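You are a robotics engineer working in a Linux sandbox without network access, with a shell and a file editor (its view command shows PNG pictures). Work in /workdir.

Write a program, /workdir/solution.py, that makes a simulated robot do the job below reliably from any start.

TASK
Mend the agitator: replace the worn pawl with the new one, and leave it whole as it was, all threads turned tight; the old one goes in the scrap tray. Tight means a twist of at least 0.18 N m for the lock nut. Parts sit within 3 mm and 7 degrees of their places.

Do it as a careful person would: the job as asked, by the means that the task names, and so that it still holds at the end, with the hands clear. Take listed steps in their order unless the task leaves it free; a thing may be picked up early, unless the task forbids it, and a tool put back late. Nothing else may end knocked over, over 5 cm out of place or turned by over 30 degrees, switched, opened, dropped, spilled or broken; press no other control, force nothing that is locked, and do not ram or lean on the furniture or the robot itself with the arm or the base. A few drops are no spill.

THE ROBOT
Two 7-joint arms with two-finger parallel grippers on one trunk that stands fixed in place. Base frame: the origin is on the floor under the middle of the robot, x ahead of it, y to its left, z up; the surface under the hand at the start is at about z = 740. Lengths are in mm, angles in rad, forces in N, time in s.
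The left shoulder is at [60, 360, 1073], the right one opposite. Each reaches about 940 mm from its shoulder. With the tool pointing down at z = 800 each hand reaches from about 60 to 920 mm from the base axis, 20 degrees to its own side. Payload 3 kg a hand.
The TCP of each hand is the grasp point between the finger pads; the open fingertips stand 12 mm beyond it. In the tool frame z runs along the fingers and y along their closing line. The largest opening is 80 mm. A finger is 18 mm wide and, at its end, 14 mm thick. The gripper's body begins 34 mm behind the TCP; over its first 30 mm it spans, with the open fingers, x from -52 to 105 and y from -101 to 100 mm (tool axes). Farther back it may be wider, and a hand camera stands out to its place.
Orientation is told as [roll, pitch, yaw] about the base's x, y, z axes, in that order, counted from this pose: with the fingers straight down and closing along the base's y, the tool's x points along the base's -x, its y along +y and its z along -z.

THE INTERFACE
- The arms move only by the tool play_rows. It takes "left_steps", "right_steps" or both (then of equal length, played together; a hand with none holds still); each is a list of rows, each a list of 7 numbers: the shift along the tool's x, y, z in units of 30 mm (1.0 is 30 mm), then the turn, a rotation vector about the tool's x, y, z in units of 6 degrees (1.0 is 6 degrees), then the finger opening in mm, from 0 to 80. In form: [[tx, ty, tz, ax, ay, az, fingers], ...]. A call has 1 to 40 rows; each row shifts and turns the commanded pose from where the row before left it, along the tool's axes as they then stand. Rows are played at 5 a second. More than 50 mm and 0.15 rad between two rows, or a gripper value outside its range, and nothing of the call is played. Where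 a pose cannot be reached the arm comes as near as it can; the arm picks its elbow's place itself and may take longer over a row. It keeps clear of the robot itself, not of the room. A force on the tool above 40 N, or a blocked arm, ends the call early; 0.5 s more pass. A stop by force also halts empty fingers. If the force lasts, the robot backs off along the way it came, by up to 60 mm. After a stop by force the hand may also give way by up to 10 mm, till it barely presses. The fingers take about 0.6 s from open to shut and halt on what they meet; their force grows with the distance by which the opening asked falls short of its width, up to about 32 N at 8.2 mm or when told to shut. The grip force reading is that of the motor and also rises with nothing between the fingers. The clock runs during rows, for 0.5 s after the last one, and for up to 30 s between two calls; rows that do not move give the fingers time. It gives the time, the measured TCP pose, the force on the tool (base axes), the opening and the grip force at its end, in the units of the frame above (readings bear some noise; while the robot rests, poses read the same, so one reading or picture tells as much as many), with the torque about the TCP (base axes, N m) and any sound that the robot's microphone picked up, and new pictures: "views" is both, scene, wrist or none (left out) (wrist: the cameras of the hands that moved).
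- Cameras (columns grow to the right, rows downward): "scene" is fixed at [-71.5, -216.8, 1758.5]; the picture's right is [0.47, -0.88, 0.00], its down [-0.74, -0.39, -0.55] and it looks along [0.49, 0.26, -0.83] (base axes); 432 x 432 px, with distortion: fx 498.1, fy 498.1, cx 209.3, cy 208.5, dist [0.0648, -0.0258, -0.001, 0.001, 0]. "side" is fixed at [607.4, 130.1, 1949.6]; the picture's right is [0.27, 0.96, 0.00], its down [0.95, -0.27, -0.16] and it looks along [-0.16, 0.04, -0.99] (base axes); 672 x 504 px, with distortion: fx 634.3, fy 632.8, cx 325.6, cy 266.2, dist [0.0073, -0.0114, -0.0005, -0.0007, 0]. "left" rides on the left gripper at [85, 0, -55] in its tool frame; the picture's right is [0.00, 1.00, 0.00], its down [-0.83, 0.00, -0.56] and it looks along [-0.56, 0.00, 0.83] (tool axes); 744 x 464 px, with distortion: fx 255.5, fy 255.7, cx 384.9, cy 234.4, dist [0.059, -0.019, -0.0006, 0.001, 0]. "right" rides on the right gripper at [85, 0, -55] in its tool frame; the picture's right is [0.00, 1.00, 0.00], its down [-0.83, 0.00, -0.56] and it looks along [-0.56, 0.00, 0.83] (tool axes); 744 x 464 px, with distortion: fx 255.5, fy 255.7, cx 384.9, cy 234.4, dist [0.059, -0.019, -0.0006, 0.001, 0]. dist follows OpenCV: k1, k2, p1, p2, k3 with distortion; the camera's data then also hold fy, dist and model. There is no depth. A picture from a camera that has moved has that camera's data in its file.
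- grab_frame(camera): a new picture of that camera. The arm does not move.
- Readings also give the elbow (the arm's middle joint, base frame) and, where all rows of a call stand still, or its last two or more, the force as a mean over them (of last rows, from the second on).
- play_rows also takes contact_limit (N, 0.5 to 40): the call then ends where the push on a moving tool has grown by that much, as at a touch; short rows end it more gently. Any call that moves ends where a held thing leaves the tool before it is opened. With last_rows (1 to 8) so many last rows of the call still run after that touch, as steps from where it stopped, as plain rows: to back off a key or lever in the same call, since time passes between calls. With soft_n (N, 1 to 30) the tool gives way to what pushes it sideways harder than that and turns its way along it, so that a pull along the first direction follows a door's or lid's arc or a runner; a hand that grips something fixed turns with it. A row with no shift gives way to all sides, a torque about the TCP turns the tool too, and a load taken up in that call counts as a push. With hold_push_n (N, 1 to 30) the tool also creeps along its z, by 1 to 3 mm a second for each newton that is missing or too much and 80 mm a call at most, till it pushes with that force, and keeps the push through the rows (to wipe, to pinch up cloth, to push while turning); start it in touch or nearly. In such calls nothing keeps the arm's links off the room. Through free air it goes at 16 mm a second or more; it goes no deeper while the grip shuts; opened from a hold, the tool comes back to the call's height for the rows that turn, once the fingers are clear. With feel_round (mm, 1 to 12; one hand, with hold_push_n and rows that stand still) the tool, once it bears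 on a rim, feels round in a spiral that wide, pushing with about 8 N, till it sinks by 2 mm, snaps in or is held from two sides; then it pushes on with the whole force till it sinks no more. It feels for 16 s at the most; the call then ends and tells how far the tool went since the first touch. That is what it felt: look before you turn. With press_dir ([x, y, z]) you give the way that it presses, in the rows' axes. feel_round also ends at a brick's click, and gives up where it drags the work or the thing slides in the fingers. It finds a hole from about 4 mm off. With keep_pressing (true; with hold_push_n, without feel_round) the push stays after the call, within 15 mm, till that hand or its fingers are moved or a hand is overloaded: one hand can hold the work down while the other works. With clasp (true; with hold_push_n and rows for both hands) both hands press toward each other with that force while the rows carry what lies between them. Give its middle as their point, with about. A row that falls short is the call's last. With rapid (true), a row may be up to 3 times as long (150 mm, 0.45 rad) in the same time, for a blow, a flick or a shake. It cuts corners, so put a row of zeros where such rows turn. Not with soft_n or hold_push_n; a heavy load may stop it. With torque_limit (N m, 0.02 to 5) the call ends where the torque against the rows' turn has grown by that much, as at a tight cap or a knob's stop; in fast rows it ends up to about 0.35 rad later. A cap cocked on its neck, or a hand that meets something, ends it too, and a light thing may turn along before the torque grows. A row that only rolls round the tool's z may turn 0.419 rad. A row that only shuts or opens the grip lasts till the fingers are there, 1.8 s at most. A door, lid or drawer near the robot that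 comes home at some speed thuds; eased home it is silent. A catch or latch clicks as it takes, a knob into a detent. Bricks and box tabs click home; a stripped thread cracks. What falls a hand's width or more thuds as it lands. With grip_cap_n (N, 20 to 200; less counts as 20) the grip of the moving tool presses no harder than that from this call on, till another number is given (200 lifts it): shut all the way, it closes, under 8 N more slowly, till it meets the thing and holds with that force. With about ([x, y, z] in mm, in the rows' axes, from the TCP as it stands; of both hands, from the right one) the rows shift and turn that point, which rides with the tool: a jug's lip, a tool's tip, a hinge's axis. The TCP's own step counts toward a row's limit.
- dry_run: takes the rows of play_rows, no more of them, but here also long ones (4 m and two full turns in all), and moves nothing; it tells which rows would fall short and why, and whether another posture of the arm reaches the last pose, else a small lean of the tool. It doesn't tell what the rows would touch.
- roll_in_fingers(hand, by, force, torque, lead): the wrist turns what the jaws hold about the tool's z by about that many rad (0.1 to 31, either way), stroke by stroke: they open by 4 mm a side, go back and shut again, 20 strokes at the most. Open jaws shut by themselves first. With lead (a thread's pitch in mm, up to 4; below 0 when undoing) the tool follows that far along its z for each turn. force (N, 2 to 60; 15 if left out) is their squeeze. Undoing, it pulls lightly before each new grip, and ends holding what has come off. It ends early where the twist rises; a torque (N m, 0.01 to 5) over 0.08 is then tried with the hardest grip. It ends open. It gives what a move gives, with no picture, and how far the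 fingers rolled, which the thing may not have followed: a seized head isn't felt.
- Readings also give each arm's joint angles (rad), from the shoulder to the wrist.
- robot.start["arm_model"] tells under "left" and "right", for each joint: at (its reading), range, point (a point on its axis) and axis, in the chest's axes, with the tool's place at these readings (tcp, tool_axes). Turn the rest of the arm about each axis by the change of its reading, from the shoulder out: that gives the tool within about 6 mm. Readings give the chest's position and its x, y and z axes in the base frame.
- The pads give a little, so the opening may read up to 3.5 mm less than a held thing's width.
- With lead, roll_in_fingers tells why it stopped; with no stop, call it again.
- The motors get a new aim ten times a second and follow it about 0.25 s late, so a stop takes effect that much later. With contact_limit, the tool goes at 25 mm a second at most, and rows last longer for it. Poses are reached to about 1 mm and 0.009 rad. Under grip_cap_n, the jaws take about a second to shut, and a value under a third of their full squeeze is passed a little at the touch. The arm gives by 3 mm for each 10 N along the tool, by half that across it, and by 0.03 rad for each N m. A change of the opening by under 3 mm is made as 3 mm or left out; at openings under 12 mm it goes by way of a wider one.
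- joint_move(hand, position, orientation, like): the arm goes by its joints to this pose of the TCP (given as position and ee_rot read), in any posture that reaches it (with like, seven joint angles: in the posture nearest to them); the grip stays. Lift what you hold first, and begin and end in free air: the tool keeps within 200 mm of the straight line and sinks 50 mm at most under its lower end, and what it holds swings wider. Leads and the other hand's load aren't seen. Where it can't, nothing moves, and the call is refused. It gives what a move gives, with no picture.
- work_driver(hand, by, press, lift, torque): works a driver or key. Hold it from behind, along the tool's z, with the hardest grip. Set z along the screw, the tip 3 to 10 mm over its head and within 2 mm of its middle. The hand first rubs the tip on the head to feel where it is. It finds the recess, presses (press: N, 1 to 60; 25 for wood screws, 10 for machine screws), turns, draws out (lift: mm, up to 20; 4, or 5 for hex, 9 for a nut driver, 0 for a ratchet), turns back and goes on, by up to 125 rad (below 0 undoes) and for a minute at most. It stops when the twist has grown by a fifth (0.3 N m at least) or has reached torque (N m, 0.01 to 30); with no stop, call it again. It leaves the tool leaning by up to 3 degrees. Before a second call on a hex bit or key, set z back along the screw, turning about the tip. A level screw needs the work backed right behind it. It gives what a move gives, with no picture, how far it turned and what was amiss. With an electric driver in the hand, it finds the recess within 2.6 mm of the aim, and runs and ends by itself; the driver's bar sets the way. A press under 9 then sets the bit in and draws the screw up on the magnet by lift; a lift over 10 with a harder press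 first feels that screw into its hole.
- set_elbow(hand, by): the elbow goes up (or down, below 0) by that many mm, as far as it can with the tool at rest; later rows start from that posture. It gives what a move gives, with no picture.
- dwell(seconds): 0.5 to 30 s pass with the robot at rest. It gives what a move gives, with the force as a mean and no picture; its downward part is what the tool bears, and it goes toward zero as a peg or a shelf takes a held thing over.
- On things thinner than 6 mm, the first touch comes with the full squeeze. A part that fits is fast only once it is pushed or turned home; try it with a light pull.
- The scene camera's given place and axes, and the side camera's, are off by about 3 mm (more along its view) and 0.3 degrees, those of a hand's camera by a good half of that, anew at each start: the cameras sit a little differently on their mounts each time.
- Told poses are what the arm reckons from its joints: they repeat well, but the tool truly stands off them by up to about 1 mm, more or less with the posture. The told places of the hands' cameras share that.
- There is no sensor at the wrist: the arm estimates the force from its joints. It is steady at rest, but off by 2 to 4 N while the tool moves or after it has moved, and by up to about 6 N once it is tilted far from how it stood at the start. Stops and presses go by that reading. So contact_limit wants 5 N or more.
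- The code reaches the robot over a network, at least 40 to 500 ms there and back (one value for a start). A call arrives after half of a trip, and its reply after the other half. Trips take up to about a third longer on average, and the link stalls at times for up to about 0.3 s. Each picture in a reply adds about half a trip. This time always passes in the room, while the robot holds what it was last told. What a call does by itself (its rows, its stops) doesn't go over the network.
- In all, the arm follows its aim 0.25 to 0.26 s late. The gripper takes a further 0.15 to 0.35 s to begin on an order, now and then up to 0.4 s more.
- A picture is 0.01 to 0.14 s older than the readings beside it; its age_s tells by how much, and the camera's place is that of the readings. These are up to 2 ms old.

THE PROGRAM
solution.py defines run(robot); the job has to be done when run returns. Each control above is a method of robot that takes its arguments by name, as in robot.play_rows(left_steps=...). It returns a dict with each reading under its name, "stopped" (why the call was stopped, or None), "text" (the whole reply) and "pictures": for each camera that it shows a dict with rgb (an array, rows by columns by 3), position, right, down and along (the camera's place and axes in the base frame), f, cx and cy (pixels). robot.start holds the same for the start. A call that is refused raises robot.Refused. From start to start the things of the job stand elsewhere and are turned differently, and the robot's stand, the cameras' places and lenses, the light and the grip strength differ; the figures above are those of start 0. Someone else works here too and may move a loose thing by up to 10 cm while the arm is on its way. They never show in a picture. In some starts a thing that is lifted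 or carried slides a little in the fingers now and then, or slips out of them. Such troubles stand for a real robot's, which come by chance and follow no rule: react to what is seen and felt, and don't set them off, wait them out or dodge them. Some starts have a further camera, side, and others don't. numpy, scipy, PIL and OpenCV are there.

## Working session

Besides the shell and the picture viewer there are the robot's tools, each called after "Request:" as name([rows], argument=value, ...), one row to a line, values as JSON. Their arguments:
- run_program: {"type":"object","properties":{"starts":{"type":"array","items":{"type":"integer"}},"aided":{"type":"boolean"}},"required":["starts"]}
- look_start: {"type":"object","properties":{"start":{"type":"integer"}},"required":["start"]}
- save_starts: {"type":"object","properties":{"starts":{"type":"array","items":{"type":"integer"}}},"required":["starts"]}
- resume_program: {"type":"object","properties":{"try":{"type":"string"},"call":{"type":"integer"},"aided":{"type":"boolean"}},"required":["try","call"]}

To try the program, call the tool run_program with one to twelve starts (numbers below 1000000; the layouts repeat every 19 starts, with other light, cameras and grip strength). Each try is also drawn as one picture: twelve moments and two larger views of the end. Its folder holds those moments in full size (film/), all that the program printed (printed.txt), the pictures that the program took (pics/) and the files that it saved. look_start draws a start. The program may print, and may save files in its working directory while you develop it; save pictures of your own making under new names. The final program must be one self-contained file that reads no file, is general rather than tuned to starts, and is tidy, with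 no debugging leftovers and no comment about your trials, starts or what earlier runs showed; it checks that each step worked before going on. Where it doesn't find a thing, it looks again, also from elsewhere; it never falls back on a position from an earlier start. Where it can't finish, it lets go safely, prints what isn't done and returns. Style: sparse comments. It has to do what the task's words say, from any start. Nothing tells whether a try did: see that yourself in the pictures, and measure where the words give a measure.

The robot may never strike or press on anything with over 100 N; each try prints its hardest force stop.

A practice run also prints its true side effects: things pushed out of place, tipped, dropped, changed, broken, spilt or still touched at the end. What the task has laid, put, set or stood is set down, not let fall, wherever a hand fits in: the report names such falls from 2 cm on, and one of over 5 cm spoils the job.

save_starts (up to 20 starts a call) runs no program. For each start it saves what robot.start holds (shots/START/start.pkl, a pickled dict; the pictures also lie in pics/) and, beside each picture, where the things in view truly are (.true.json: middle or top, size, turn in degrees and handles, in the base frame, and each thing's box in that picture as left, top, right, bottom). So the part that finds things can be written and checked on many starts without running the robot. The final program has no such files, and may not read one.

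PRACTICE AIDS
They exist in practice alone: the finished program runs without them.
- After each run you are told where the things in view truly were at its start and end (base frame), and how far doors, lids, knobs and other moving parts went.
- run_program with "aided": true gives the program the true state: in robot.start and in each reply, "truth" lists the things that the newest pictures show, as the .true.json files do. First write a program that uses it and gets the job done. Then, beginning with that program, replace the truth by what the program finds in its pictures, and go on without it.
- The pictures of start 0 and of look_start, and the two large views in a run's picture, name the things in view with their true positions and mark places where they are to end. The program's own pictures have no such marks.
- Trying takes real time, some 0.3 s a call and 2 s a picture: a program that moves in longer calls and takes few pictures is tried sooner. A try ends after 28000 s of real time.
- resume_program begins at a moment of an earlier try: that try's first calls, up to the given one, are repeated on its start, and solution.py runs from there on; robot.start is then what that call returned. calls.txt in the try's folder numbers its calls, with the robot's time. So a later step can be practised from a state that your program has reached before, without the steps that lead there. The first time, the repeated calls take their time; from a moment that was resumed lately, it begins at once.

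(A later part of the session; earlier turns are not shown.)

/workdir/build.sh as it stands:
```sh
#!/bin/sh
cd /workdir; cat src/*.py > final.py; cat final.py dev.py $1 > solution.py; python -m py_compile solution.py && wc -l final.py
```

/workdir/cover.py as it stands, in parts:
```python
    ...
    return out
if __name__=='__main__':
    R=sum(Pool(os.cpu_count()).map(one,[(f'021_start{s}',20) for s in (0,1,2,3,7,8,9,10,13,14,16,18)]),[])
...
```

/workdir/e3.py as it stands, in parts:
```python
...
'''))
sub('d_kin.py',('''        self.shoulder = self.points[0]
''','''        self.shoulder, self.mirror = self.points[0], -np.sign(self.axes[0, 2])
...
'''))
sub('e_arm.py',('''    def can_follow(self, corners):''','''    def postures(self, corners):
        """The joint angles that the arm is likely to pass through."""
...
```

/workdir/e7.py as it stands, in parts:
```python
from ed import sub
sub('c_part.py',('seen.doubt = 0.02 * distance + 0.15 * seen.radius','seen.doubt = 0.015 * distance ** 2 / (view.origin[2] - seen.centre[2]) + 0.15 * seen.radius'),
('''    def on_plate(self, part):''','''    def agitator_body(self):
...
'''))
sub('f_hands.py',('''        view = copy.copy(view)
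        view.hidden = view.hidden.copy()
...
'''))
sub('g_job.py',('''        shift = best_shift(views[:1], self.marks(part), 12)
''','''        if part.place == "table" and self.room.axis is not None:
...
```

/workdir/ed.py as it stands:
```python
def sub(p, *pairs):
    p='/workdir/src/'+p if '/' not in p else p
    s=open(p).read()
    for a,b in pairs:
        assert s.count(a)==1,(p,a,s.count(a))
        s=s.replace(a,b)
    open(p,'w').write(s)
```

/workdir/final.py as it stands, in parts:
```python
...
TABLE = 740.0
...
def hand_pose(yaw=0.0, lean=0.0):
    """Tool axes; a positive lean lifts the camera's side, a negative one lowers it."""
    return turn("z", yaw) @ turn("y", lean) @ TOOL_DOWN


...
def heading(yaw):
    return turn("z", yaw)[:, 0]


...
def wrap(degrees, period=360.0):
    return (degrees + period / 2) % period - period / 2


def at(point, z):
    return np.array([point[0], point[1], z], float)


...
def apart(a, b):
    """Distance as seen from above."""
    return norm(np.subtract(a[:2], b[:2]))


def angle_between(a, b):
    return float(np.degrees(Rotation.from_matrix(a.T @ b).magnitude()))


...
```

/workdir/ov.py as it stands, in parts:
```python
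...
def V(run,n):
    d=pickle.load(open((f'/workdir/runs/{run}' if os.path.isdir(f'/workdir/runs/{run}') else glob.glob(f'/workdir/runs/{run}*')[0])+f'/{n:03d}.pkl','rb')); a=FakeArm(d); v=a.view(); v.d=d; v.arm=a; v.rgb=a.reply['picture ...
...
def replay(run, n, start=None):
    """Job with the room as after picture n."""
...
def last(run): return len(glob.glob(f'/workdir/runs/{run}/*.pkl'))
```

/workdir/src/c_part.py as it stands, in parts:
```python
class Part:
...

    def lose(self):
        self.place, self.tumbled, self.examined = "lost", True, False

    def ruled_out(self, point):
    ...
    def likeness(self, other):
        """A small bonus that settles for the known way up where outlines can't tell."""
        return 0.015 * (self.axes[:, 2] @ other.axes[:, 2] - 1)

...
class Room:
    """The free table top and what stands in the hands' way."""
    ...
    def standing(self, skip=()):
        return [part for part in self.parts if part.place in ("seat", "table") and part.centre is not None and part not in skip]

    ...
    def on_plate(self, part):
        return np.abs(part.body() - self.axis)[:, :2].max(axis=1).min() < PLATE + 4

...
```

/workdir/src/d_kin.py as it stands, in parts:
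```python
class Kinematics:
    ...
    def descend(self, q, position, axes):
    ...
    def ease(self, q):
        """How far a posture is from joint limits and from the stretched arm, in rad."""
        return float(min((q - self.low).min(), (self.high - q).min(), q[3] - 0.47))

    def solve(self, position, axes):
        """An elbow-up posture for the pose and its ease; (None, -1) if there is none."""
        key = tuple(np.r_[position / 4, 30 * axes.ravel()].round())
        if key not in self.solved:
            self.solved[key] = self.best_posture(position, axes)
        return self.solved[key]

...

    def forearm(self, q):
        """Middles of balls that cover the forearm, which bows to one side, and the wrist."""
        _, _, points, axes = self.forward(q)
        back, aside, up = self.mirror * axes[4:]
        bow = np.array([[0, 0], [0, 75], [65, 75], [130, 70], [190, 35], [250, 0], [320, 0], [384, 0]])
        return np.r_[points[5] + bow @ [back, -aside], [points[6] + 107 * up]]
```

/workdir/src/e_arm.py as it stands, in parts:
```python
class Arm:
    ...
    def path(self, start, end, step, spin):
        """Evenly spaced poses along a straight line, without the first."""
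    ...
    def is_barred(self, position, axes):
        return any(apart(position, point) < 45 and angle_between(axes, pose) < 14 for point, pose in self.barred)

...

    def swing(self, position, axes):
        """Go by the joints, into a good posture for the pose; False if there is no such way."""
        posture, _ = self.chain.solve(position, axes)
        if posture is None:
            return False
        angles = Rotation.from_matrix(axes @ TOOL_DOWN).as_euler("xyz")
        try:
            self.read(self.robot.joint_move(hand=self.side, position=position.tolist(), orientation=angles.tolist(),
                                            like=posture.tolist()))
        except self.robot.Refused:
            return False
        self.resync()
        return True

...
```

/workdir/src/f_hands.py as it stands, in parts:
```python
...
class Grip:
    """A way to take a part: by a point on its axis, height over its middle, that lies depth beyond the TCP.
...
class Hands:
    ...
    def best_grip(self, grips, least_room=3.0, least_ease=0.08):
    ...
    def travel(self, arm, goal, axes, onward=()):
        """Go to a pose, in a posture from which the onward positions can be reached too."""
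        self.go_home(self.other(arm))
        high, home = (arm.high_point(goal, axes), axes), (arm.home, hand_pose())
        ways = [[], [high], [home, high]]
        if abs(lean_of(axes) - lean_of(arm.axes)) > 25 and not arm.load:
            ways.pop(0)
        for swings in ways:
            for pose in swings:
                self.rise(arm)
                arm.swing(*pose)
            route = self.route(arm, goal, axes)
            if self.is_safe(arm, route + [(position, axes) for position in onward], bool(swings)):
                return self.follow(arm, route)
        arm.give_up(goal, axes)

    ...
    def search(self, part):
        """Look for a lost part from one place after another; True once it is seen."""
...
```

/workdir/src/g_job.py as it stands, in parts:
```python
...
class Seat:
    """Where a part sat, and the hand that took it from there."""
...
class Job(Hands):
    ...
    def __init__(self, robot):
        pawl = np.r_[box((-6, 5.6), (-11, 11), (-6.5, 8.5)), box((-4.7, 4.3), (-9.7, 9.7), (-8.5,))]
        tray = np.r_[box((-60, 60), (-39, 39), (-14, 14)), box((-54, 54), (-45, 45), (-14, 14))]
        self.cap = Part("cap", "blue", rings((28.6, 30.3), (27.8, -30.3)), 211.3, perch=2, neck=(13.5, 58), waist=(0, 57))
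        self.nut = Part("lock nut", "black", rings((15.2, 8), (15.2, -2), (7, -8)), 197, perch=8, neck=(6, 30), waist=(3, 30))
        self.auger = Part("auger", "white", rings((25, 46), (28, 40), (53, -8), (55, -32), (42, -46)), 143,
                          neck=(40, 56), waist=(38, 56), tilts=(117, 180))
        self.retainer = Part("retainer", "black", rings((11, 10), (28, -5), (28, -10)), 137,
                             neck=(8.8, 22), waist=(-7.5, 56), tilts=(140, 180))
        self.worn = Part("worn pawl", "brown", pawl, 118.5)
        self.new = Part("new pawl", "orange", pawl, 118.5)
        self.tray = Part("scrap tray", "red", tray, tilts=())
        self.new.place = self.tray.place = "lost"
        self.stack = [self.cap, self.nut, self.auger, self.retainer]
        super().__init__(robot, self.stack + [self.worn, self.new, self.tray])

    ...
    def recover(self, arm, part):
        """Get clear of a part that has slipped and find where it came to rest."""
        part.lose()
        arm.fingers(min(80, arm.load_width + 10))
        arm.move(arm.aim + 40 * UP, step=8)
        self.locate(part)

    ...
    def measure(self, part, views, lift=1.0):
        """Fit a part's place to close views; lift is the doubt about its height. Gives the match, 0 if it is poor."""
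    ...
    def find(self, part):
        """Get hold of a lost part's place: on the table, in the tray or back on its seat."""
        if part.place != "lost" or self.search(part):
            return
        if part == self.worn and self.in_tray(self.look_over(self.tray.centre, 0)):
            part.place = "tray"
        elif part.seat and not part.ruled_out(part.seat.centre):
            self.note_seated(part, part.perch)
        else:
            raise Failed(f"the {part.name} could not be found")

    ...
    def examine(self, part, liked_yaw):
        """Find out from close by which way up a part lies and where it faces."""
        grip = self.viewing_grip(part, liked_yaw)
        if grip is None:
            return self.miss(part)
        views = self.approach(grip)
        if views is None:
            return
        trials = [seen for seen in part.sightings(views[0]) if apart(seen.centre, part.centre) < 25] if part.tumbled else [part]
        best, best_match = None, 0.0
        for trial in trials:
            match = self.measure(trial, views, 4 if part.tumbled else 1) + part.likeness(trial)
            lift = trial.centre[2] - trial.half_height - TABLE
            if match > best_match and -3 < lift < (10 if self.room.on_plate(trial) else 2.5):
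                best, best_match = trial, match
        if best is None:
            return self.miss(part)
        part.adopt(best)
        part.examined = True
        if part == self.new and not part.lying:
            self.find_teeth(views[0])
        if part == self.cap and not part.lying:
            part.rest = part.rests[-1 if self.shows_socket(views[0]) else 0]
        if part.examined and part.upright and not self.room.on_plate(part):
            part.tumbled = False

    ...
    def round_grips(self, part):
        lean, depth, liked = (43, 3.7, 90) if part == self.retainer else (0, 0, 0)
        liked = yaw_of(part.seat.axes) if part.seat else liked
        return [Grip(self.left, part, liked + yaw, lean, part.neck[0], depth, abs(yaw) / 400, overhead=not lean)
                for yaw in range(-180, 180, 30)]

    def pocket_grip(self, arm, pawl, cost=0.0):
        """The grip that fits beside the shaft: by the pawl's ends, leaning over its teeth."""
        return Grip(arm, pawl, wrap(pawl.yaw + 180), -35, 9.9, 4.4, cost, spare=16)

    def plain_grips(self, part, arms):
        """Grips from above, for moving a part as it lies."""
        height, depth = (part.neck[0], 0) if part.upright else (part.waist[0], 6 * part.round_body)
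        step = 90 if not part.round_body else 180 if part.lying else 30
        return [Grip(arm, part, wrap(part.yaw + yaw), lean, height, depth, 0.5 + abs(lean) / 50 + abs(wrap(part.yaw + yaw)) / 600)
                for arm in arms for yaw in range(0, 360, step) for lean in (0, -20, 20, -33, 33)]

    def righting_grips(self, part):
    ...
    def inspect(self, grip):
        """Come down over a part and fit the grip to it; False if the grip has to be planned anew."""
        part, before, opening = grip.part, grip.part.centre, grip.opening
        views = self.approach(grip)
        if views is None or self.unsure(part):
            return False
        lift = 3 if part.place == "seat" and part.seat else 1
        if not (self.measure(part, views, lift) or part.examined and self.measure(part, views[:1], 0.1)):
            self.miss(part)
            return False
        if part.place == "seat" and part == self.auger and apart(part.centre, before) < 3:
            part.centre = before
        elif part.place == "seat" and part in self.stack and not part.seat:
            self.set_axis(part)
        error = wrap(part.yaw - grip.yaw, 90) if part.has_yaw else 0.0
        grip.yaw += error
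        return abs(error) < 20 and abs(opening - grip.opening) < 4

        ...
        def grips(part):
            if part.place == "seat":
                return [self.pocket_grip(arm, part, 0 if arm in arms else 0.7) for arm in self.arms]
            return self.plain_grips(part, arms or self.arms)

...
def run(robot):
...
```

```bash
cd /workdir && cat > e8.py <<'E'
from ed import sub
sub('d_kin.py',('''    def forearm(self, q):''','''    def leading_to(self, target, position, axes):
        """The posture at a position from which a straight move ends in the best one for the target."""
        q = self.solve(target, axes)[0]
        for point in np.linspace(target, position, 7):
            q = None if q is None else self.descend(q, point, axes)
        return q if q is not None and self.ease(q) > 0.05 else self.solve(position, axes)[0]

    def forearm(self, q):'''))
sub('e_arm.py',('''    def swing(self, position, axes):
        """Go by the joints, into a good posture for the pose; False if there is no such way."""
        posture, _ = self.chain.solve(position, axes)
''','''    def swing(self, position, axes, target=None):
        """Go by the joints, into a good posture for the pose or a later target; False if there is no such way."""
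        posture = self.chain.leading_to(position if target is None else target, position, axes)
'''),('angle_between(axes, pose) < 14','angle_between(axes, pose) < 11'))
sub('f_hands.py',('''        ways = [[], [high], [home, high]]
''','''        ways = [[], [(*high, [goal, *onward][-1])], [home, high]]
'''))
sub('c_part.py',('''    def lose(self):
        self.place, self.tumbled, self.examined = "lost", True, False
''','''    def lose(self, tumbled=True):
        self.place, self.tumbled, self.examined = "lost", self.tumbled or tumbled, False
'''))
sub('g_job.py',('''        if part.place != "lost" or self.search(part):
            return
        if part == self.worn''','''        if part.place != "lost" or self.search(part):
            return
        if not part.tumbled:
            part.lose()
            self.find(part)
        elif part == self.worn'''),
('''            part.lose()

    def unsure''','''            part.lose(tumbled=len(part.misses) > 1 or part.place == "seat")

    def unsure'''),
('''            match = self.measure(trial, views, 4 if part.tumbled else 1) + part.likeness(trial)
            lift = trial.centre[2] - trial.half_height - TABLE
            if match > best_match and -3 < lift < (10 if self.room.on_plate(trial) else 2.5):
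                best, best_match = trial, match
''','''            match = self.measure(trial, views, 4 if part.tumbled else 1) + part.likeness(trial)
            lift = trial.centre[2] - trial.half_height - TABLE
            match -= (lift - np.clip(lift, 0, 8 if self.room.on_plate(trial) else 0)) ** 2 / 80
            if match > best_match:
                best, best_match = trial, match
'''),('best, best_match = None, 0.0','best, best_match = None, 0.3'),
('''        return [Grip(self.left, part, liked + yaw, lean, part.neck[0], depth, abs(yaw) / 400, overhead=not lean)
                for yaw in range(-180, 180, 30)]
''','''        return [Grip(self.left, part, liked + yaw, lean, part.neck[0], depth, abs(yaw) / 400 + cost, overhead=overhead)
                for yaw in range(-180, 180, 15) for overhead, cost in ([(False, 0)] if lean else [(True, 0), (False, 0.8)])
                if overhead or lean or part.place != "seat"]
'''),
('''        step = 90 if not part.round_body else 180 if part.lying else 30
        return [Grip(arm, part, wrap(part.yaw + yaw), lean, height, depth, 0.5 + abs(lean) / 50 + abs(wrap(part.yaw + yaw)) / 600)
                for arm in arms for yaw in range(0, 360, step) for lean in (0, -20, 20, -33, 33)]
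''','''        period = 90 if not part.round_body else 180 if part.lying else 15
        yaws = [(wrap(part.yaw + yaw), abs(wrap(yaw, period))) for yaw in range(0, 360, 15)]
        return [Grip(arm, part, yaw, lean, height, depth, abs(lean) / 50 + abs(yaw) / 600 + skew / 10)
                for arm in arms for yaw, skew in yaws if skew <= 30 for lean in (0, -20, 20, -33, 33)]
'''),
('''        part, before, opening = grip.part, grip.part.centre, grip.opening
''','''        part, before, yaw, opening = grip.part, grip.part.centre, grip.part.yaw, grip.opening
'''),
('error = wrap(part.yaw - grip.yaw, 90) if part.has_yaw else 0.0','error = wrap(part.yaw - yaw, 90) if part.has_yaw else 0.0'))
E
python e8.py; ./build.sh
cat > moved.py <<'E'
from ov import *
from multiprocessing import Pool
import time
def one(run):
    st=int(run.split('start')[1]); rng=np.random.default_rng(st); out=[]
    n=next((k for k in range(15,last(run)) if V(run,k).d['parts']['worn pawl'][0]=='tray'),None)
    if n is None: return []
    j=replay(run,n,st%19)
    for p in j.stack: p.seat=Seat(at(j.room.axis,p.level),0,j.left,hand_pose(90*(p==j.retainer),43*(p==j.retainer)))
    for p in (j.new,j.retainer,j.auger,j.nut,j.cap):
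        c0=p.centre; grips=(lambda q:[j.pocket_grip(j.right,q)]) if p==j.new else j.round_grips
        for k in range(8):
            spot=c0+rng.uniform(55,100)*heading(rng.uniform(0,360)); p.centre=spot
            i=((spot[:2]-Room.CORNER)/10).round().astype(int)
            if j.room.from_edge[i[0],i[1]]>p.radius+10 and not j.room.on_plate(p) and all(apart(o.centre,spot)>o.radius+p.radius+8 for o in j.room.standing([p]) if o.place=='table'):
                t=time.process_time(); w=j.best_grip(grips(p),8,.15); g=w or j.best_grip(j.plain_grips(p,j.arms))
                nb=min((round(apart(o.centre,spot)-o.radius-p.radius),o.name[:3]) for o in j.room.standing([p]))
                out.append((p.name,w is not None,g is not None,time.process_time()-t,st,tuple((spot-j.room.axis)[:2].round().astype(int).tolist()),round(j.room.from_tall[i[0],i[1]]-p.radius),nb))
        p.place='hand'
    return out
if __name__=='__main__':
    R=sum(Pool(2).map(one,[os.path.basename(f) for r in sys.argv[1:] for f in sorted(glob.glob(f'runs/{r}_*'))],1),[])
    for name in ('new pawl','retainer','auger','lock nut','cap'):
        x=[r for r in R if r[0]==name]
        print(name,len(x),'wanted %.2f any %.2f cpu %.1f'%(np.mean([r[1] for r in x]),np.mean([r[2] for r in x]),max(r[3] for r in x)),[r[4:] for r in x if not r[2]][:8])
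E
time python moved.py 023 024
```

```text
1609 final.py
new pawl 127 wanted 0.43 any 0.94 cpu 5.9 [(46, (145, -166), 272, (168, 'scr')), (46, (144, -161), 266, (170, 'scr')), (46, (146, -180), 282, (160, 'scr')), (65, (71, -138), 282, (139, 'scr')), (65, (126, -191), 298, (138, 'scr')), (65, (123, -205), 320, (127, 'scr')), (65, (129, -198), 307, (137, 'scr'))]
retainer 93 wanted 0.83 any 1.00 cpu 1.9 []
auger 149 wanted 0.93 any 1.00 cpu 0.5 []
lock nut 155 wanted 0.79 any 1.00 cpu 1.4 []
cap 149 wanted 0.96 any 1.00 cpu 0.6 []
real	1m36.475s
user	2m43.933s
sys	0m2.500s
```

```bash
cd /workdir && ./build.sh && wc -l src/*.py final.py solution.py && cat src/a_head.py src/b_view.py
```

```text
1609 final.py
   117 src/a_head.py
   194 src/b_view.py
   208 src/c_part.py
    77 src/d_kin.py
   204 src/e_arm.py
   271 src/f_hands.py
   538 src/g_job.py
  1609 final.py
  1701 solution.py
  4919 total
"""Replace the worn pawl of a washing machine agitator.

Cap, lock nut, auger and retainer are taken off and parked, the pawls are swapped and
the stack is built up again. Lengths are in mm and angles in degrees, in the base frame.
"""
import copy
from contextlib import suppress
from dataclasses import dataclass

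import cv2
import numpy as np
from scipy import ndimage
from scipy.spatial.transform import Rotation

UP = np.array([0.0, 0.0, 1.0])
TOOL_DOWN = np.diag([-1.0, 1.0, -1.0])
CAMERA = np.array([85.0, 0.0, -55.0])
# The outline of an open finger's pad as the hand's camera sees it, in the tool frame.
PAD = np.array([[9.1, 48.6, 9.1], [9.1, 38.5, 9.0], [-0.5, 41.5, 13.5], [-0.3, 41.5, 11.9], [-3.3, 40.0, 12.0],
                [-7.3, 40.0, 10.2], [-7.6, 40.0, 5.9], [-8.0, 41.5, 3.9], [-11.2, 41.5, 2.8], [-9.3, 40.4, -5.2],
                [-9.6, 48.7, -5.2], [7.1, 48.5, -5.2], [9.1, 49.0, -5.7], [9.1, 49.5, 7.4]])

TABLE = 740.0
TRAY_FLOOR = TABLE + 4
SHAFT_TOP = TABLE + 213
TALLEST = TABLE + 270
HIGH = TABLE + 360
PAWL_CIRCLE = 26.0
PLATE = 115.0
FOREARM = 60.0


class Failed(Exception):
    """A step could not be done."""


class Unreachable(Failed):
    """A hand can't get to a pose."""


class Misplaced(Failed):
    """A part that was let go is not where it belongs."""


class Dropped(Failed):
    """A held part has left the fingers."""

    def __init__(self, arm, part):
        super().__init__(f"the {part.name} slipped out of the fingers")
        self.arm, self.part = arm, part


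def turn(axis, degrees):
    return Rotation.from_euler(axis, degrees, degrees=True).as_matrix()


def hand_pose(yaw=0.0, lean=0.0):
    """Tool axes; a positive lean lifts the camera's side, a negative one lowers it."""
    return turn("z", yaw) @ turn("y", lean) @ TOOL_DOWN


def yaw_of(axes):
    return float(np.degrees(np.arctan2(-axes[0, 1], axes[1, 1])))


def lean_of(axes):
    return float(np.degrees(np.arctan2(axes[2, 0], -axes[2, 2])))


def heading(yaw):
    return turn("z", yaw)[:, 0]


def bearing(vector):
    return float(np.degrees(np.arctan2(vector[1], vector[0])))


def wrap(degrees, period=360.0):
    return (degrees + period / 2) % period - period / 2


def at(point, z):
    return np.array([point[0], point[1], z], float)


def norm(vector):
    return float(np.linalg.norm(vector))


def apart(a, b):
    """Distance as seen from above."""
    return norm(np.subtract(a[:2], b[:2]))


def angle_between(a, b):
    return float(np.degrees(Rotation.from_matrix(a.T @ b).magnitude()))


def rings(*profile, count=32):
    """Points of a round body, from pairs of radius and height."""
    angles = np.linspace(0, 2 * np.pi, count, endpoint=False)
    return np.concatenate([np.c_[r * np.cos(angles), r * np.sin(angles), np.full(count, z)] for r, z in profile])


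def box(xs, ys, zs):
    return np.array([[x, y, z] for x in xs for y in ys for z in zs], float)


def hand_points(opening):
    """Points on the fingers, palm, camera and wrist, in the tool frame."""
    half, across = opening / 2, np.linspace(-101, 101, 9)
    return np.concatenate([
        box((-9, 9), (-half - 14, -half, half, half + 14), (12, -5)), box((-10, 10), (-half - 28, half + 28), (-20,)),
        box((-19, 19), across, (-34,)), box((-30, 30), across, (-64, -100)), box((-52,), (-18, 18), (-44, -80)),
        box((78, 93), (-20, 20), (-49,)), box((50, 110), (-20, 20), (-72,)),
        rings((52, -105), (52, -160), (55, -230), count=8)])


class View:
    """A picture with its camera. Colours are taken relative to the table top."""

    def __init__(self, picture, origin=None, table_colour=None):
        self.origin = np.array(picture["position"] if origin is None else origin, float)
        self.axes = np.array([picture["right"], picture["down"], picture["along"]], float)
        self.focal = np.array([picture["f"], picture.get("fy", picture["f"])], float)
        self.middle = np.array([picture["cx"], picture["cy"]], float)
        self.distortion = np.array(picture.get("dist", np.zeros(5)), float)
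        rgb = cv2.GaussianBlur(picture["rgb"].astype(np.float32), (0, 0), 0.8) + 2
        self.hidden = np.zeros(rgb.shape[:2], np.uint8)
        self.table_colour = self.usual_colour(rgb) if table_colour is None else table_colour
        rgb /= self.table_colour
        total = rgb.sum(axis=2)
        red, blue = (rgb[..., 0] - rgb[..., 1]) / total, (rgb[..., 2] - rgb[..., 1]) / total
        tint = cv2.GaussianBlur(red, (0, 0), 1.0), cv2.GaussianBlur(blue, (0, 0), 1.0)
        self.table = (np.abs(tint[0]) < 0.03) & (np.abs(tint[1]) < 0.03) & (tint[0] + tint[1] < 0.035)
        level = np.median(total[self.table] if self.table.any() else total)
        shade, warmth = np.log(level / total), 3 * (rgb[..., 0] - rgb[..., 2]) / level
        grey = np.minimum((tint[0] + tint[1]) / 0.08, 2.0 - np.abs(tint[0] - tint[1]) / 0.05).clip(0, 1)
        self.paints = {
            "blue": np.minimum((blue - red) / 0.27, blue / 0.15).clip(0, 1.2),
            "orange": np.minimum(warmth / 0.7, (0.06 - blue - 0.3 * red) / 0.04).clip(0, 1.2),
            "red": (np.minimum(red, red + blue) / 0.35).clip(0, 1.2),
            "brown": np.minimum((red - blue) / 0.13, np.minimum((0.27 - red) / 0.07, (0.4 - warmth) / 0.1)).clip(0, 1),
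            "black": grey * (0.6 + 3 * shade).clip(0, 1),
            "white": grey * (1.4 - 3 * shade).clip(0, 1),
            "dark": shade,
            "light": -shade,
        }

    def usual_colour(self, rgb):
        grid = np.stack(np.meshgrid(np.arange(300.0, 850, 10), np.arange(-400.0, 600, 10), TABLE), -1)
        pixels = self.project(grid.reshape(-1, 3))
        column, row = pixels[self.shows(pixels)].round().astype(int).T
        colours = rgb[row, column]
        return np.median(colours / colours.sum(axis=1, keepdims=True), axis=0)

    def project(self, points):
        local = (np.asarray(points, float) - self.origin) @ self.axes.T
        depth = np.maximum(local[..., 2], 1.0)
        x, y = local[..., 0] / depth, local[..., 1] / depth
        k1, k2, p1, p2, k3 = self.distortion
        r = np.minimum(x * x + y * y, 3.5)
        gain = 1 + r * (k1 + r * (k2 + r * k3))
        cross = 2 * np.clip(x * y, -2, 2)
        bent = [x * gain + p1 * cross + p2 * (r + 2 * np.minimum(x * x, r)),
                y * gain + p2 * cross + p1 * (r + 2 * np.minimum(y * y, r))]
        return np.stack(bent, axis=-1) * self.focal + self.middle

    def on_level(self, pixel, z):
        """Where the ray through a pixel meets a level plane; None if it never does."""
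        flat = ((np.asarray(pixel, float) - self.middle) / self.focal).reshape(1, 1, 2)
        ray = np.r_[cv2.undistortPoints(flat, np.eye(3), self.distortion).ravel(), 1.0] @ self.axes
        if ray[2] > -0.05 or self.origin[2] <= z:
            return None
        return self.origin + ray * (z - self.origin[2]) / ray[2]

    def shows(self, pixels, border=2):
        height, width = self.hidden.shape
        column, row = np.moveaxis(pixels, -1, 0)
        inside = (column >= border) & (column < width - 1 - border) & (row >= border) & (row < height - 1 - border)
        return inside & (self.hidden[np.where(inside, row, 0).astype(int), np.where(inside, column, 0).astype(int)] == 0)

    def silhouette(self, points):
        return cv2.convexHull(self.project(points).clip(-3000, 3000).astype(np.float32))

    def hide(self, points):
        cv2.fillConvexPoly(self.hidden, self.silhouette(points).round().astype(np.int32), 1)

    def without(self, bodies):
        view = copy.copy(self)
        view.hidden = self.hidden.copy()
        for points in bodies:
            view.hide(points)
        return view

    def sample(self, paint, pixels):
        return ndimage.map_coordinates(self.paints[paint], [pixels[..., 1], pixels[..., 0]], order=1, mode="nearest")

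    def blobs(self, paint):
        """Convex outlines of the solid patches of a paint."""
        mask = ((self.paints[paint] > 0.45) & (self.hidden == 0)).astype(np.uint8)
        if paint in ("black", "white", "brown"):
            mask = cv2.morphologyEx(mask, cv2.MORPH_OPEN, np.ones((3, 3), np.uint8))
        hulls = []
        for contour in cv2.findContours(mask, cv2.RETR_LIST, cv2.CHAIN_APPROX_SIMPLE)[0]:
            area = -cv2.contourArea(contour, oriented=True)
            corners = (contour + [[-0.5, -0.5], [0.5, -0.5], [0.5, 0.5], [-0.5, 0.5]]).astype(np.float32)
            hull = cv2.convexHull(corners.reshape(-1, 1, 2))
            if area > max(12, 0.5 * cv2.contourArea(hull)):
                hulls.append(hull)
        return hulls

    def open_table(self):
        """The large patches of table colour, without the likes of it on other things."""
        solid = cv2.morphologyEx(self.table.astype(np.uint8), cv2.MORPH_OPEN, np.ones((5, 5), np.uint8))
        _, patches, stats, _ = cv2.connectedComponentsWithStats(solid, connectivity=4)
        return (solid > 0) & (stats[patches, cv2.CC_STAT_AREA] > 0.05 * solid.size)

    def table_share(self, pixels):
        column, row = pixels[self.shows(pixels)].astype(int).T
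        return self.table[row, column].sum() / len(pixels)

    def table_around(self, outline):
        blend, normals = outline_samples(outline.reshape(-1, 2), True)
        return self.table_share(blend @ outline.reshape(-1, 2) + 6 * normals)


def centroid(outline):
    moments = cv2.moments(outline)
    return np.array([moments["m10"], moments["m01"]]) / max(moments["m00"], 1e-9)


def overlap(a, b):
    common = cv2.intersectConvexConvex(a, b)[0]
    return common / max(cv2.contourArea(a) + cv2.contourArea(b) - common, 1e-9)


def outline_samples(pixels, convex):
    """Weights that blend the pixels into samples along their outline, and outward normals."""
    ring = np.arange(len(pixels))
    if convex:
        ring = cv2.convexHull(pixels.astype(np.float32), returnPoints=False).ravel()
    if cv2.contourArea(pixels[ring].astype(np.float32), oriented=True) < 0:
        ring = ring[::-1]
    edges = pixels[np.roll(ring, -1)] - pixels[ring]
    lengths = np.linalg.norm(edges, axis=1) + 1e-9
    ends = np.cumsum(lengths)
    count = int(np.clip(ends[-1] / 1.5, 24, 160))
    along = (np.arange(count) + 0.5) * ends[-1] / count
    edge = np.searchsorted(ends, along)
    share = (ends[edge] - along) / lengths[edge]
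    blend = np.zeros((count, len(pixels)))
    blend[np.arange(count), ring[edge]] = share
    blend[np.arange(count), np.roll(ring, -1)[edge]] += 1 - share
    return blend, edges[edge, ::-1] * [1, -1] / lengths[edge, None]


def fit_outline(views, model, doubt, reach=8.0, convex=True):
    """Fit a model's outline to the edges in the views.

    model maps small changes of pose to pairs of paint and points; doubt is the expected size of
    each change. Gives the changes and the share of the visible outline that lies on an edge, in
    the view where that is least.
    """
    doubt = np.array(doubt, float)
    change = np.zeros(len(doubt))
    for span in (reach, 0.6 * reach, 2.5, 2.0):
        steps = np.arange(-span - 2, span + 2.1, 0.5)
        bodies = model(change)
        nudged = [model(change + step) for step in 0.01 * np.eye(len(doubt))]
        gaps, slopes, owners, visible = [], [], [], np.zeros(len(views))
        for number, view in enumerate(views):
            for i, (paint, points) in enumerate(bodies):
                blend, normals = outline_samples(view.project(points).clip(-3000, 3000), convex)
                pixels = view.project(blend @ points)
                profile = view.sample(paint, pixels[:, None] + steps[:, None] * normals[:, None])
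                drop = profile[:, :-6] - profile[:, 6:]
                peak = 1 + (drop * (1 - 0.3 * (steps[3:-3] / span) ** 2))[:, 1:-1].argmax(axis=1)
                before, top, after = (drop[np.arange(len(peak)), peak + k] for k in (-1, 0, 1))
                gap = steps[3 + peak] + (0.25 * (after - before) / np.maximum(2 * top - before - after, 1e-6)).clip(-0.5, 0.5)
                slope = np.stack([((view.project(blend @ other[i][1]) - pixels) * normals).sum(axis=1) / 0.01
                                  for other in nudged], axis=1)
                shown = view.shows(pixels + 3 * normals) & view.shows(pixels - 3 * normals)
                used = shown & (top > 0.15)
                visible[number] += shown.sum()
                gaps.append(gap[used])
                slopes.append(slope[used])
                owners += [number] * used.sum()
        gaps, slopes = np.concatenate(gaps), np.concatenate(slopes)
        step, rest = np.zeros(len(doubt)), gaps
        for scale in np.geomspace(span, 0.35 * span, 6):
            weighted = slopes.T * 0.2 / (1 + (rest / scale) ** 2) ** 2
            step = np.linalg.solve(weighted @ slopes + np.diag(doubt ** -2), weighted @ gaps - change / doubt ** 2)
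            rest = gaps - slopes @ step
        change = change + step
    hits = np.bincount(np.array(owners, int), np.abs(rest) < 1.5, len(views))
    return change, float(min(hits[visible > 11] / visible[visible > 11], default=0.0))


def best_shift(views, bodies, radius):
    """The level shift that lays the bodies' outlines best on edges, by trying them all."""
    steps = np.linspace(-radius, radius, 19)
    shifts = box(steps, steps, (0,))
    score = -1e-3 * np.linalg.norm(shifts, axis=1) / radius
    for view in views:
        for paint, points in bodies:
            blend, normals = outline_samples(view.project(points).clip(-3000, 3000), True)
            pixels = view.project(shifts[:, None] + blend @ points)
            drop = view.sample(paint, pixels - 3 * normals) - view.sample(paint, pixels + 3 * normals)
            score += (drop.clip(-0.5, 0.5) * view.shows(pixels)).mean(axis=1)
    return shifts[score.argmax()]
```

```bash
cd /workdir && cat src/c_part.py src/d_kin.py
```

```text
class Part:
    """A loose thing: its shape about its middle, where it is and how it lies.

    level is the height of its middle when fitted, perch how much higher it sits when merely laid on.
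    neck and waist are height and width of where it is held when upright and when toppled.
    place is "seat", "table", "hand", "tray" or "lost"; doubt is how far off the centre may be.
    tumbled says that it may lie any way up, examined that this has been checked from close by.
    """

    def __init__(self, name, paint, points, level=0.0, perch=0.0, neck=(0, None), waist=(0, None), tilts=(90, 180)):
        self.name, self.paint, self.points = name, paint, points
        self.level, self.perch, self.neck, self.waist = TABLE + level, perch, neck, waist
        self.round_body = len(points) > 30
        self.rests = [np.eye(3)] + [turn("y", tilt) @ turn("z", spin) for tilt in tilts
                                    for spin in ((0,) if self.round_body or tilt == 180 else (0, 90, 180, 270))]
        self.place, self.centre, self.yaw, self.rest, self.doubt = "seat", None, 0.0, self.rests[0], np.inf
        self.tumbled = self.examined = False
        self.seat, self.misses = None, []

    def __eq__(self, other):
        return self.name == other.name

    @property
    def axes(self):
        return turn("z", self.yaw) @ self.rest

    @property
    def upright(self):
        return self.rest[2, 2] > 0.99

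    @property
    def lying(self):
        return abs(self.rest[2, 2]) < 0.99

    @property
    def has_yaw(self):
        return self.lying or not self.round_body

    @property
    def half_height(self):
        return float(-(self.points @ self.rest[2]).min())

    @property
    def top(self):
        return at(self.centre, self.body()[:, 2].max())

    @property
    def radius(self):
        return float(np.linalg.norm((self.points @ self.rest.T)[:, :2], axis=1).max())

    def body(self, shift=(0.0, 0.0, 0.0), twist=0.0):
        return self.centre + shift + self.points @ (turn("z", twist) @ self.axes).T

    def posed(self, centre, yaw, rest):
        other = copy.copy(self)
        other.place, other.centre, other.yaw, other.rest = "table", centre, yaw, rest
        return other

    def lay(self, spot, axes, level=TABLE):
        """Take the pose into which the part sinks when it is let go with these axes."""
        if self.round_body:
            axes = axes @ turn("z", bearing(-axes[2]))
        self.rest = max(self.rests, key=lambda rest: rest[2] @ axes[2])
        self.yaw = bearing(axes @ self.rest[0])
        self.place, self.centre = "table", at(spot, level + self.half_height)

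    def lose(self, tumbled=True):
        self.place, self.tumbled, self.examined = "lost", self.tumbled or tumbled, False

    def ruled_out(self, point):
        return sum(apart(point, miss) < 25 for miss in self.misses) > 1

    def sightings(self, view, level=TABLE):
        """Copies of the part in the poses that would explain a patch of the picture, the best first."""
        found = []
        for outline in view.blobs(self.paint):
            if level == TABLE and view.table_around(outline) < 0.35:
                continue
            for rest in self.rests if self.tumbled else self.rests[:1]:
                points = self.points @ rest.T
                height = level - points[:, 2].min()
                middle = view.on_level(centroid(outline), height)
                if middle is None or not 0.3 < cv2.contourArea(view.silhouette(middle + points)) / cv2.contourArea(outline) < 3:
                    continue
                trials = []
                for yaw in [self.yaw] if self.round_body and abs(rest[2, 2]) > 0.99 else range(0, 360, 10):
                    turned = points @ turn("z", yaw).T
                    seen = view.on_level(centroid(view.silhouette(middle + turned)), height)
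                    if seen is not None:
                        trial = self.posed(2 * middle - seen, yaw, rest)
                        trials.append((overlap(outline, view.silhouette(trial.centre + turned)) + self.likeness(trial), trial))
                found += sorted(trials, key=lambda trial: -trial[0])[:1]
        return [trial for match, trial in sorted(found, key=lambda trial: -trial[0]) if match > 0.72]

    def likeness(self, other):
        """A small bonus that settles for the known way up where outlines can't tell."""
        return 0.015 * (self.axes[:, 2] @ other.axes[:, 2] - 1)

    def track(self, view, others, farthest):
        """Take the part's place from a picture, where that knows better."""
        taken = [other for other in others if other.paint == self.paint]
        found = []
        for seen in self.sightings(view):
            distance = norm(seen.centre - view.origin)
            seen.doubt = 0.015 * distance ** 2 / (view.origin[2] - seen.centre[2]) + 0.15 * seen.radius
            if (distance < farthest and view.shows(view.project(seen.body()), 6).all() and not self.ruled_out(seen.centre)
                    and all(apart(seen.centre, other.centre) > other.radius for other in taken)):
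                found.append(seen)
        if self.place != "lost":
            same = [seen for seen in found if apart(seen.centre, self.centre) < seen.doubt + self.doubt]
            if same:
                found = same if same[0].doubt < self.doubt else []
            elif view.table_share(view.project(self.centre + 0.6 * self.points @ self.axes.T)) > 0.3:
                found = [seen for seen in found if apart(seen.centre, self.centre) < 160]
            else:
                found = []
        if found:
            self.adopt(found[0])
            self.examined = False

    def adopt(self, other):
        self.place, self.centre, self.yaw, self.rest, self.doubt = "table", other.centre, other.yaw, other.rest, other.doubt


class Room:
    """The free table top and what stands in the hands' way."""

    CELL = 10.0
    WORK_AREA = 660.0
    CORNER = np.array([0.0, -900.0])
    AGITATOR = ((110, 30), (90, 55), (70, 80), (52, 100), (40, 128), (20, SHAFT_TOP - TABLE))

    def __init__(self, parts):
        self.parts = parts
        self.axis = None
        index = np.stack(np.meshgrid(np.arange(130), np.arange(200), indexing="ij"), axis=-1)
        self.cells = np.dstack([self.CORNER + self.CELL * index, np.full(index.shape[:2], TABLE)])
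        self.bare = np.zeros(index.shape[:2], bool)
        self.explained = np.zeros_like(self.bare)
        self.from_edge = self.from_tall = np.full(self.bare.shape, 1e3)

    def distances(self, point):
        return np.linalg.norm(self.cells[..., :2] - point[:2], axis=-1)

    def standing(self, skip=()):
        return [part for part in self.parts if part.place in ("seat", "table") and part.centre is not None and part not in skip]

    def agitator_body(self):
        return self.axis + rings((80, 30), (58, 150), (20, SHAFT_TOP - TABLE))

    def in_front(self, part, eye):
        """The bodies that may cover a part on the table."""
        others = [(other.centre, other.centre + 1.05 * (other.body() - other.centre))
                  for other in self.standing([part]) if other.place == "table"] + [(self.axis, self.agitator_body())]
        return [body for centre, body in others if apart(centre, eye) < apart(part.centre, eye)]

    def on_plate(self, part):
        return np.abs(part.body() - self.axis)[:, :2].max(axis=1).min() < PLATE + 4

    def mark(self, view):
        """Note the bare table that a picture shows; what is never seen bare counts as tall."""
        pixels = view.project(self.cells)
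        shown = view.shows(pixels)
        column, row = pixels[shown].round().astype(int).T
        self.bare[shown] |= view.open_table()[row, column]
        for centre, radius in [(self.axis, 150)] + [(part.centre, part.radius) for part in self.standing()]:
            self.explained |= self.distances(centre) < radius + 25
        clear = ndimage.binary_opening(self.bare | self.explained, iterations=2)
        patches = ndimage.label(ndimage.binary_closing(clear, iterations=2))[0]
        clear = patches == patches.flat[self.distances(self.axis).argmin()]
        # The wall has the table's colour, so the near edge is read where the wall is far.
        far_from_wall = np.abs(self.cells[0, :, 1] - self.axis[1] + 150) < 300
        near_edge = int(np.median(clear[:, far_from_wall].argmax(axis=0)))
        clear[:near_edge] = False
        self.from_edge = self.CELL * ndimage.distance_transform_edt(clear)
        clear[:near_edge + 4] = True
        self.from_tall = self.CELL * (ndimage.distance_transform_edt(clear) - ndimage.distance_transform_edt(~clear))

    def obstacles(self, points, skip=(), agitator=True):
        """For each thing on the table, the points' level distances from it and its height."""
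        index = (points[..., :2] - self.CORNER) / self.CELL
        yield ndimage.map_coordinates(self.from_tall, np.moveaxis(index, -1, 0), order=1, mode="nearest"), TALLEST
        columns = [(part.centre, part.radius, part.top[2]) for part in self.standing(skip) if agitator or part.place != "seat"]
        if agitator and self.axis is not None:
            columns += [(self.axis, radius, TABLE + height) for radius, height in self.AGITATOR]
        for centre, radius, top in columns:
            yield np.linalg.norm(points[..., :2] - centre[:2], axis=-1) - radius, top

    def clearance(self, points, skip=(), agitator=True):
        """The least gap between the points and the things on the table or the wall's side of the work area."""
        gaps = [np.maximum(distance, points[:, 2] - top) for distance, top in self.obstacles(points, skip, agitator)]
        return float(np.min(gaps + [self.axis[1] + self.WORK_AREA - points[:, 1]]))

    def safe_height(self, points, margin=15.0):
        heights = [np.where(distance < margin, top, TABLE + margin) for distance, top in self.obstacles(points)]
        return np.max(heights, axis=0) + margin

    def free_spots(self, part, near):
        """Spots with room for the part, the roomy ones close to a point first."""
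        edge = self.from_edge - part.radius
        plate = np.abs(self.cells - self.axis)[..., :2].max(axis=-1) - PLATE - 10
        gap = np.min([plate] + [self.distances(other.centre) - other.radius for other in self.standing([part])], axis=0) - part.radius
        cost = 0.5 * self.distances(near) - np.minimum(gap, 70) - np.minimum(edge, 100)
        cost[(edge < 35) | (gap < 30) | (self.distances(self.axis) > self.WORK_AREA - 140)] = np.inf
        cost, cells = cost[::3, ::3].ravel(), self.cells[::3, ::3].reshape(-1, 3)
        return [cells[i] for i in np.argsort(cost) if np.isfinite(cost[i])]


class Kinematics:
    """The arm's chain, used to choose postures and to judge reach."""

    def __init__(self, start, side):
        model = start["arm_model"][side]
        chest = np.array(start["chest axes"], float).T
        origin = np.array(start["chest position"], float)
        self.zero = np.array(model["at"], float)
        self.low, self.high = np.array(model["range"], float).T
        self.points = np.array(model["point"], float) @ chest.T + origin
        self.axes = np.array(model["axis"], float) @ chest.T
        self.axes /= np.linalg.norm(self.axes, axis=1)[:, None]
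        self.tcp = chest @ model["tcp"] + origin
        self.tool = chest @ np.array(model["tool_axes"], float).T
        self.shoulder, self.mirror = self.points[0], -np.sign(self.axes[0, 2])
        self.solved = {}

    def forward(self, q):
        turns = Rotation.from_rotvec(self.axes * (q - self.zero)[:, None]).as_matrix()
        rot, shift = np.eye(3), np.zeros(3)
        points, axes = np.empty((7, 3)), np.empty((7, 3))
        for i in range(7):
            points[i], axes[i] = rot @ self.points[i] + shift, rot @ self.axes[i]
            shift = shift + rot @ (self.points[i] - turns[i] @ self.points[i])
            rot = rot @ turns[i]
        return rot @ self.tcp + shift, rot @ self.tool, points, axes

    def descend(self, q, position, axes):
        for _ in range(60):
            tcp, tool, points, joint_axes = self.forward(q)
            error = np.r_[(position - tcp) / 400, Rotation.from_matrix(axes @ tool.T).as_rotvec()]
            if norm(error) < 1e-3:
                return q
            jacobian = np.c_[np.cross(joint_axes, tcp - points) / 400, joint_axes].T
            step = jacobian.T @ np.linalg.solve(jacobian @ jacobian.T + 2e-3 * np.eye(6), error)
            q = np.clip(q + step / max(1.0, np.abs(step).max() / 0.4), self.low, self.high)
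        return None

    def ease(self, q):
        """How far a posture is from joint limits and from the stretched arm, in rad."""
        return float(min((q - self.low).min(), (self.high - q).min(), q[3] - 0.47))

    def solve(self, position, axes):
        """An elbow-up posture for the pose and its ease; (None, -1) if there is none."""
        key = tuple(np.r_[position / 4, 30 * axes.ravel()].round())
        if key not in self.solved:
            self.solved[key] = self.best_posture(position, axes)
        return self.solved[key]

    def best_posture(self, position, axes):
        best, best_score = None, -np.inf
        way = -self.mirror * np.radians(bearing(position - self.shoulder))
        roll = (way + self.mirror * np.radians(yaw_of(axes)) - self.low[6] + 0.25) % (2 * np.pi) + self.low[6] - 0.25
        for spread in (0.0, -0.5, 0.5):
            seed = [way - spread, 0.3, spread, 1.9, 0.0, 0.9, roll]
            q = self.descend(np.clip(seed, self.low, self.high), position, axes)
            if q is not None:
                score = min(self.ease(q), 0.4) - 0.1 * abs(q[2]) - 0.05 * abs(q[4])
                if score > best_score:
                    best, best_score = q, score
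        return (None, -1.0) if best is None else (best, self.ease(best))

    def leading_to(self, target, position, axes):
        """The posture at a position from which a straight move ends in the best one for the target."""
        q = self.solve(target, axes)[0]
        for point in np.linspace(target, position, 7):
            q = None if q is None else self.descend(q, point, axes)
        return q if q is not None and self.ease(q) > 0.05 else self.solve(position, axes)[0]

    def forearm(self, q):
        """Middles of balls that cover the forearm, which bows to one side, and the wrist."""
        _, _, points, axes = self.forward(q)
        back, aside, up = self.mirror * axes[4:]
        bow = np.array([[0, 0], [0, 75], [65, 75], [130, 70], [190, 35], [250, 0], [320, 0], [384, 0]])
        return np.r_[points[5] + bow @ [back, -aside], [points[6] + 107 * up]]
```

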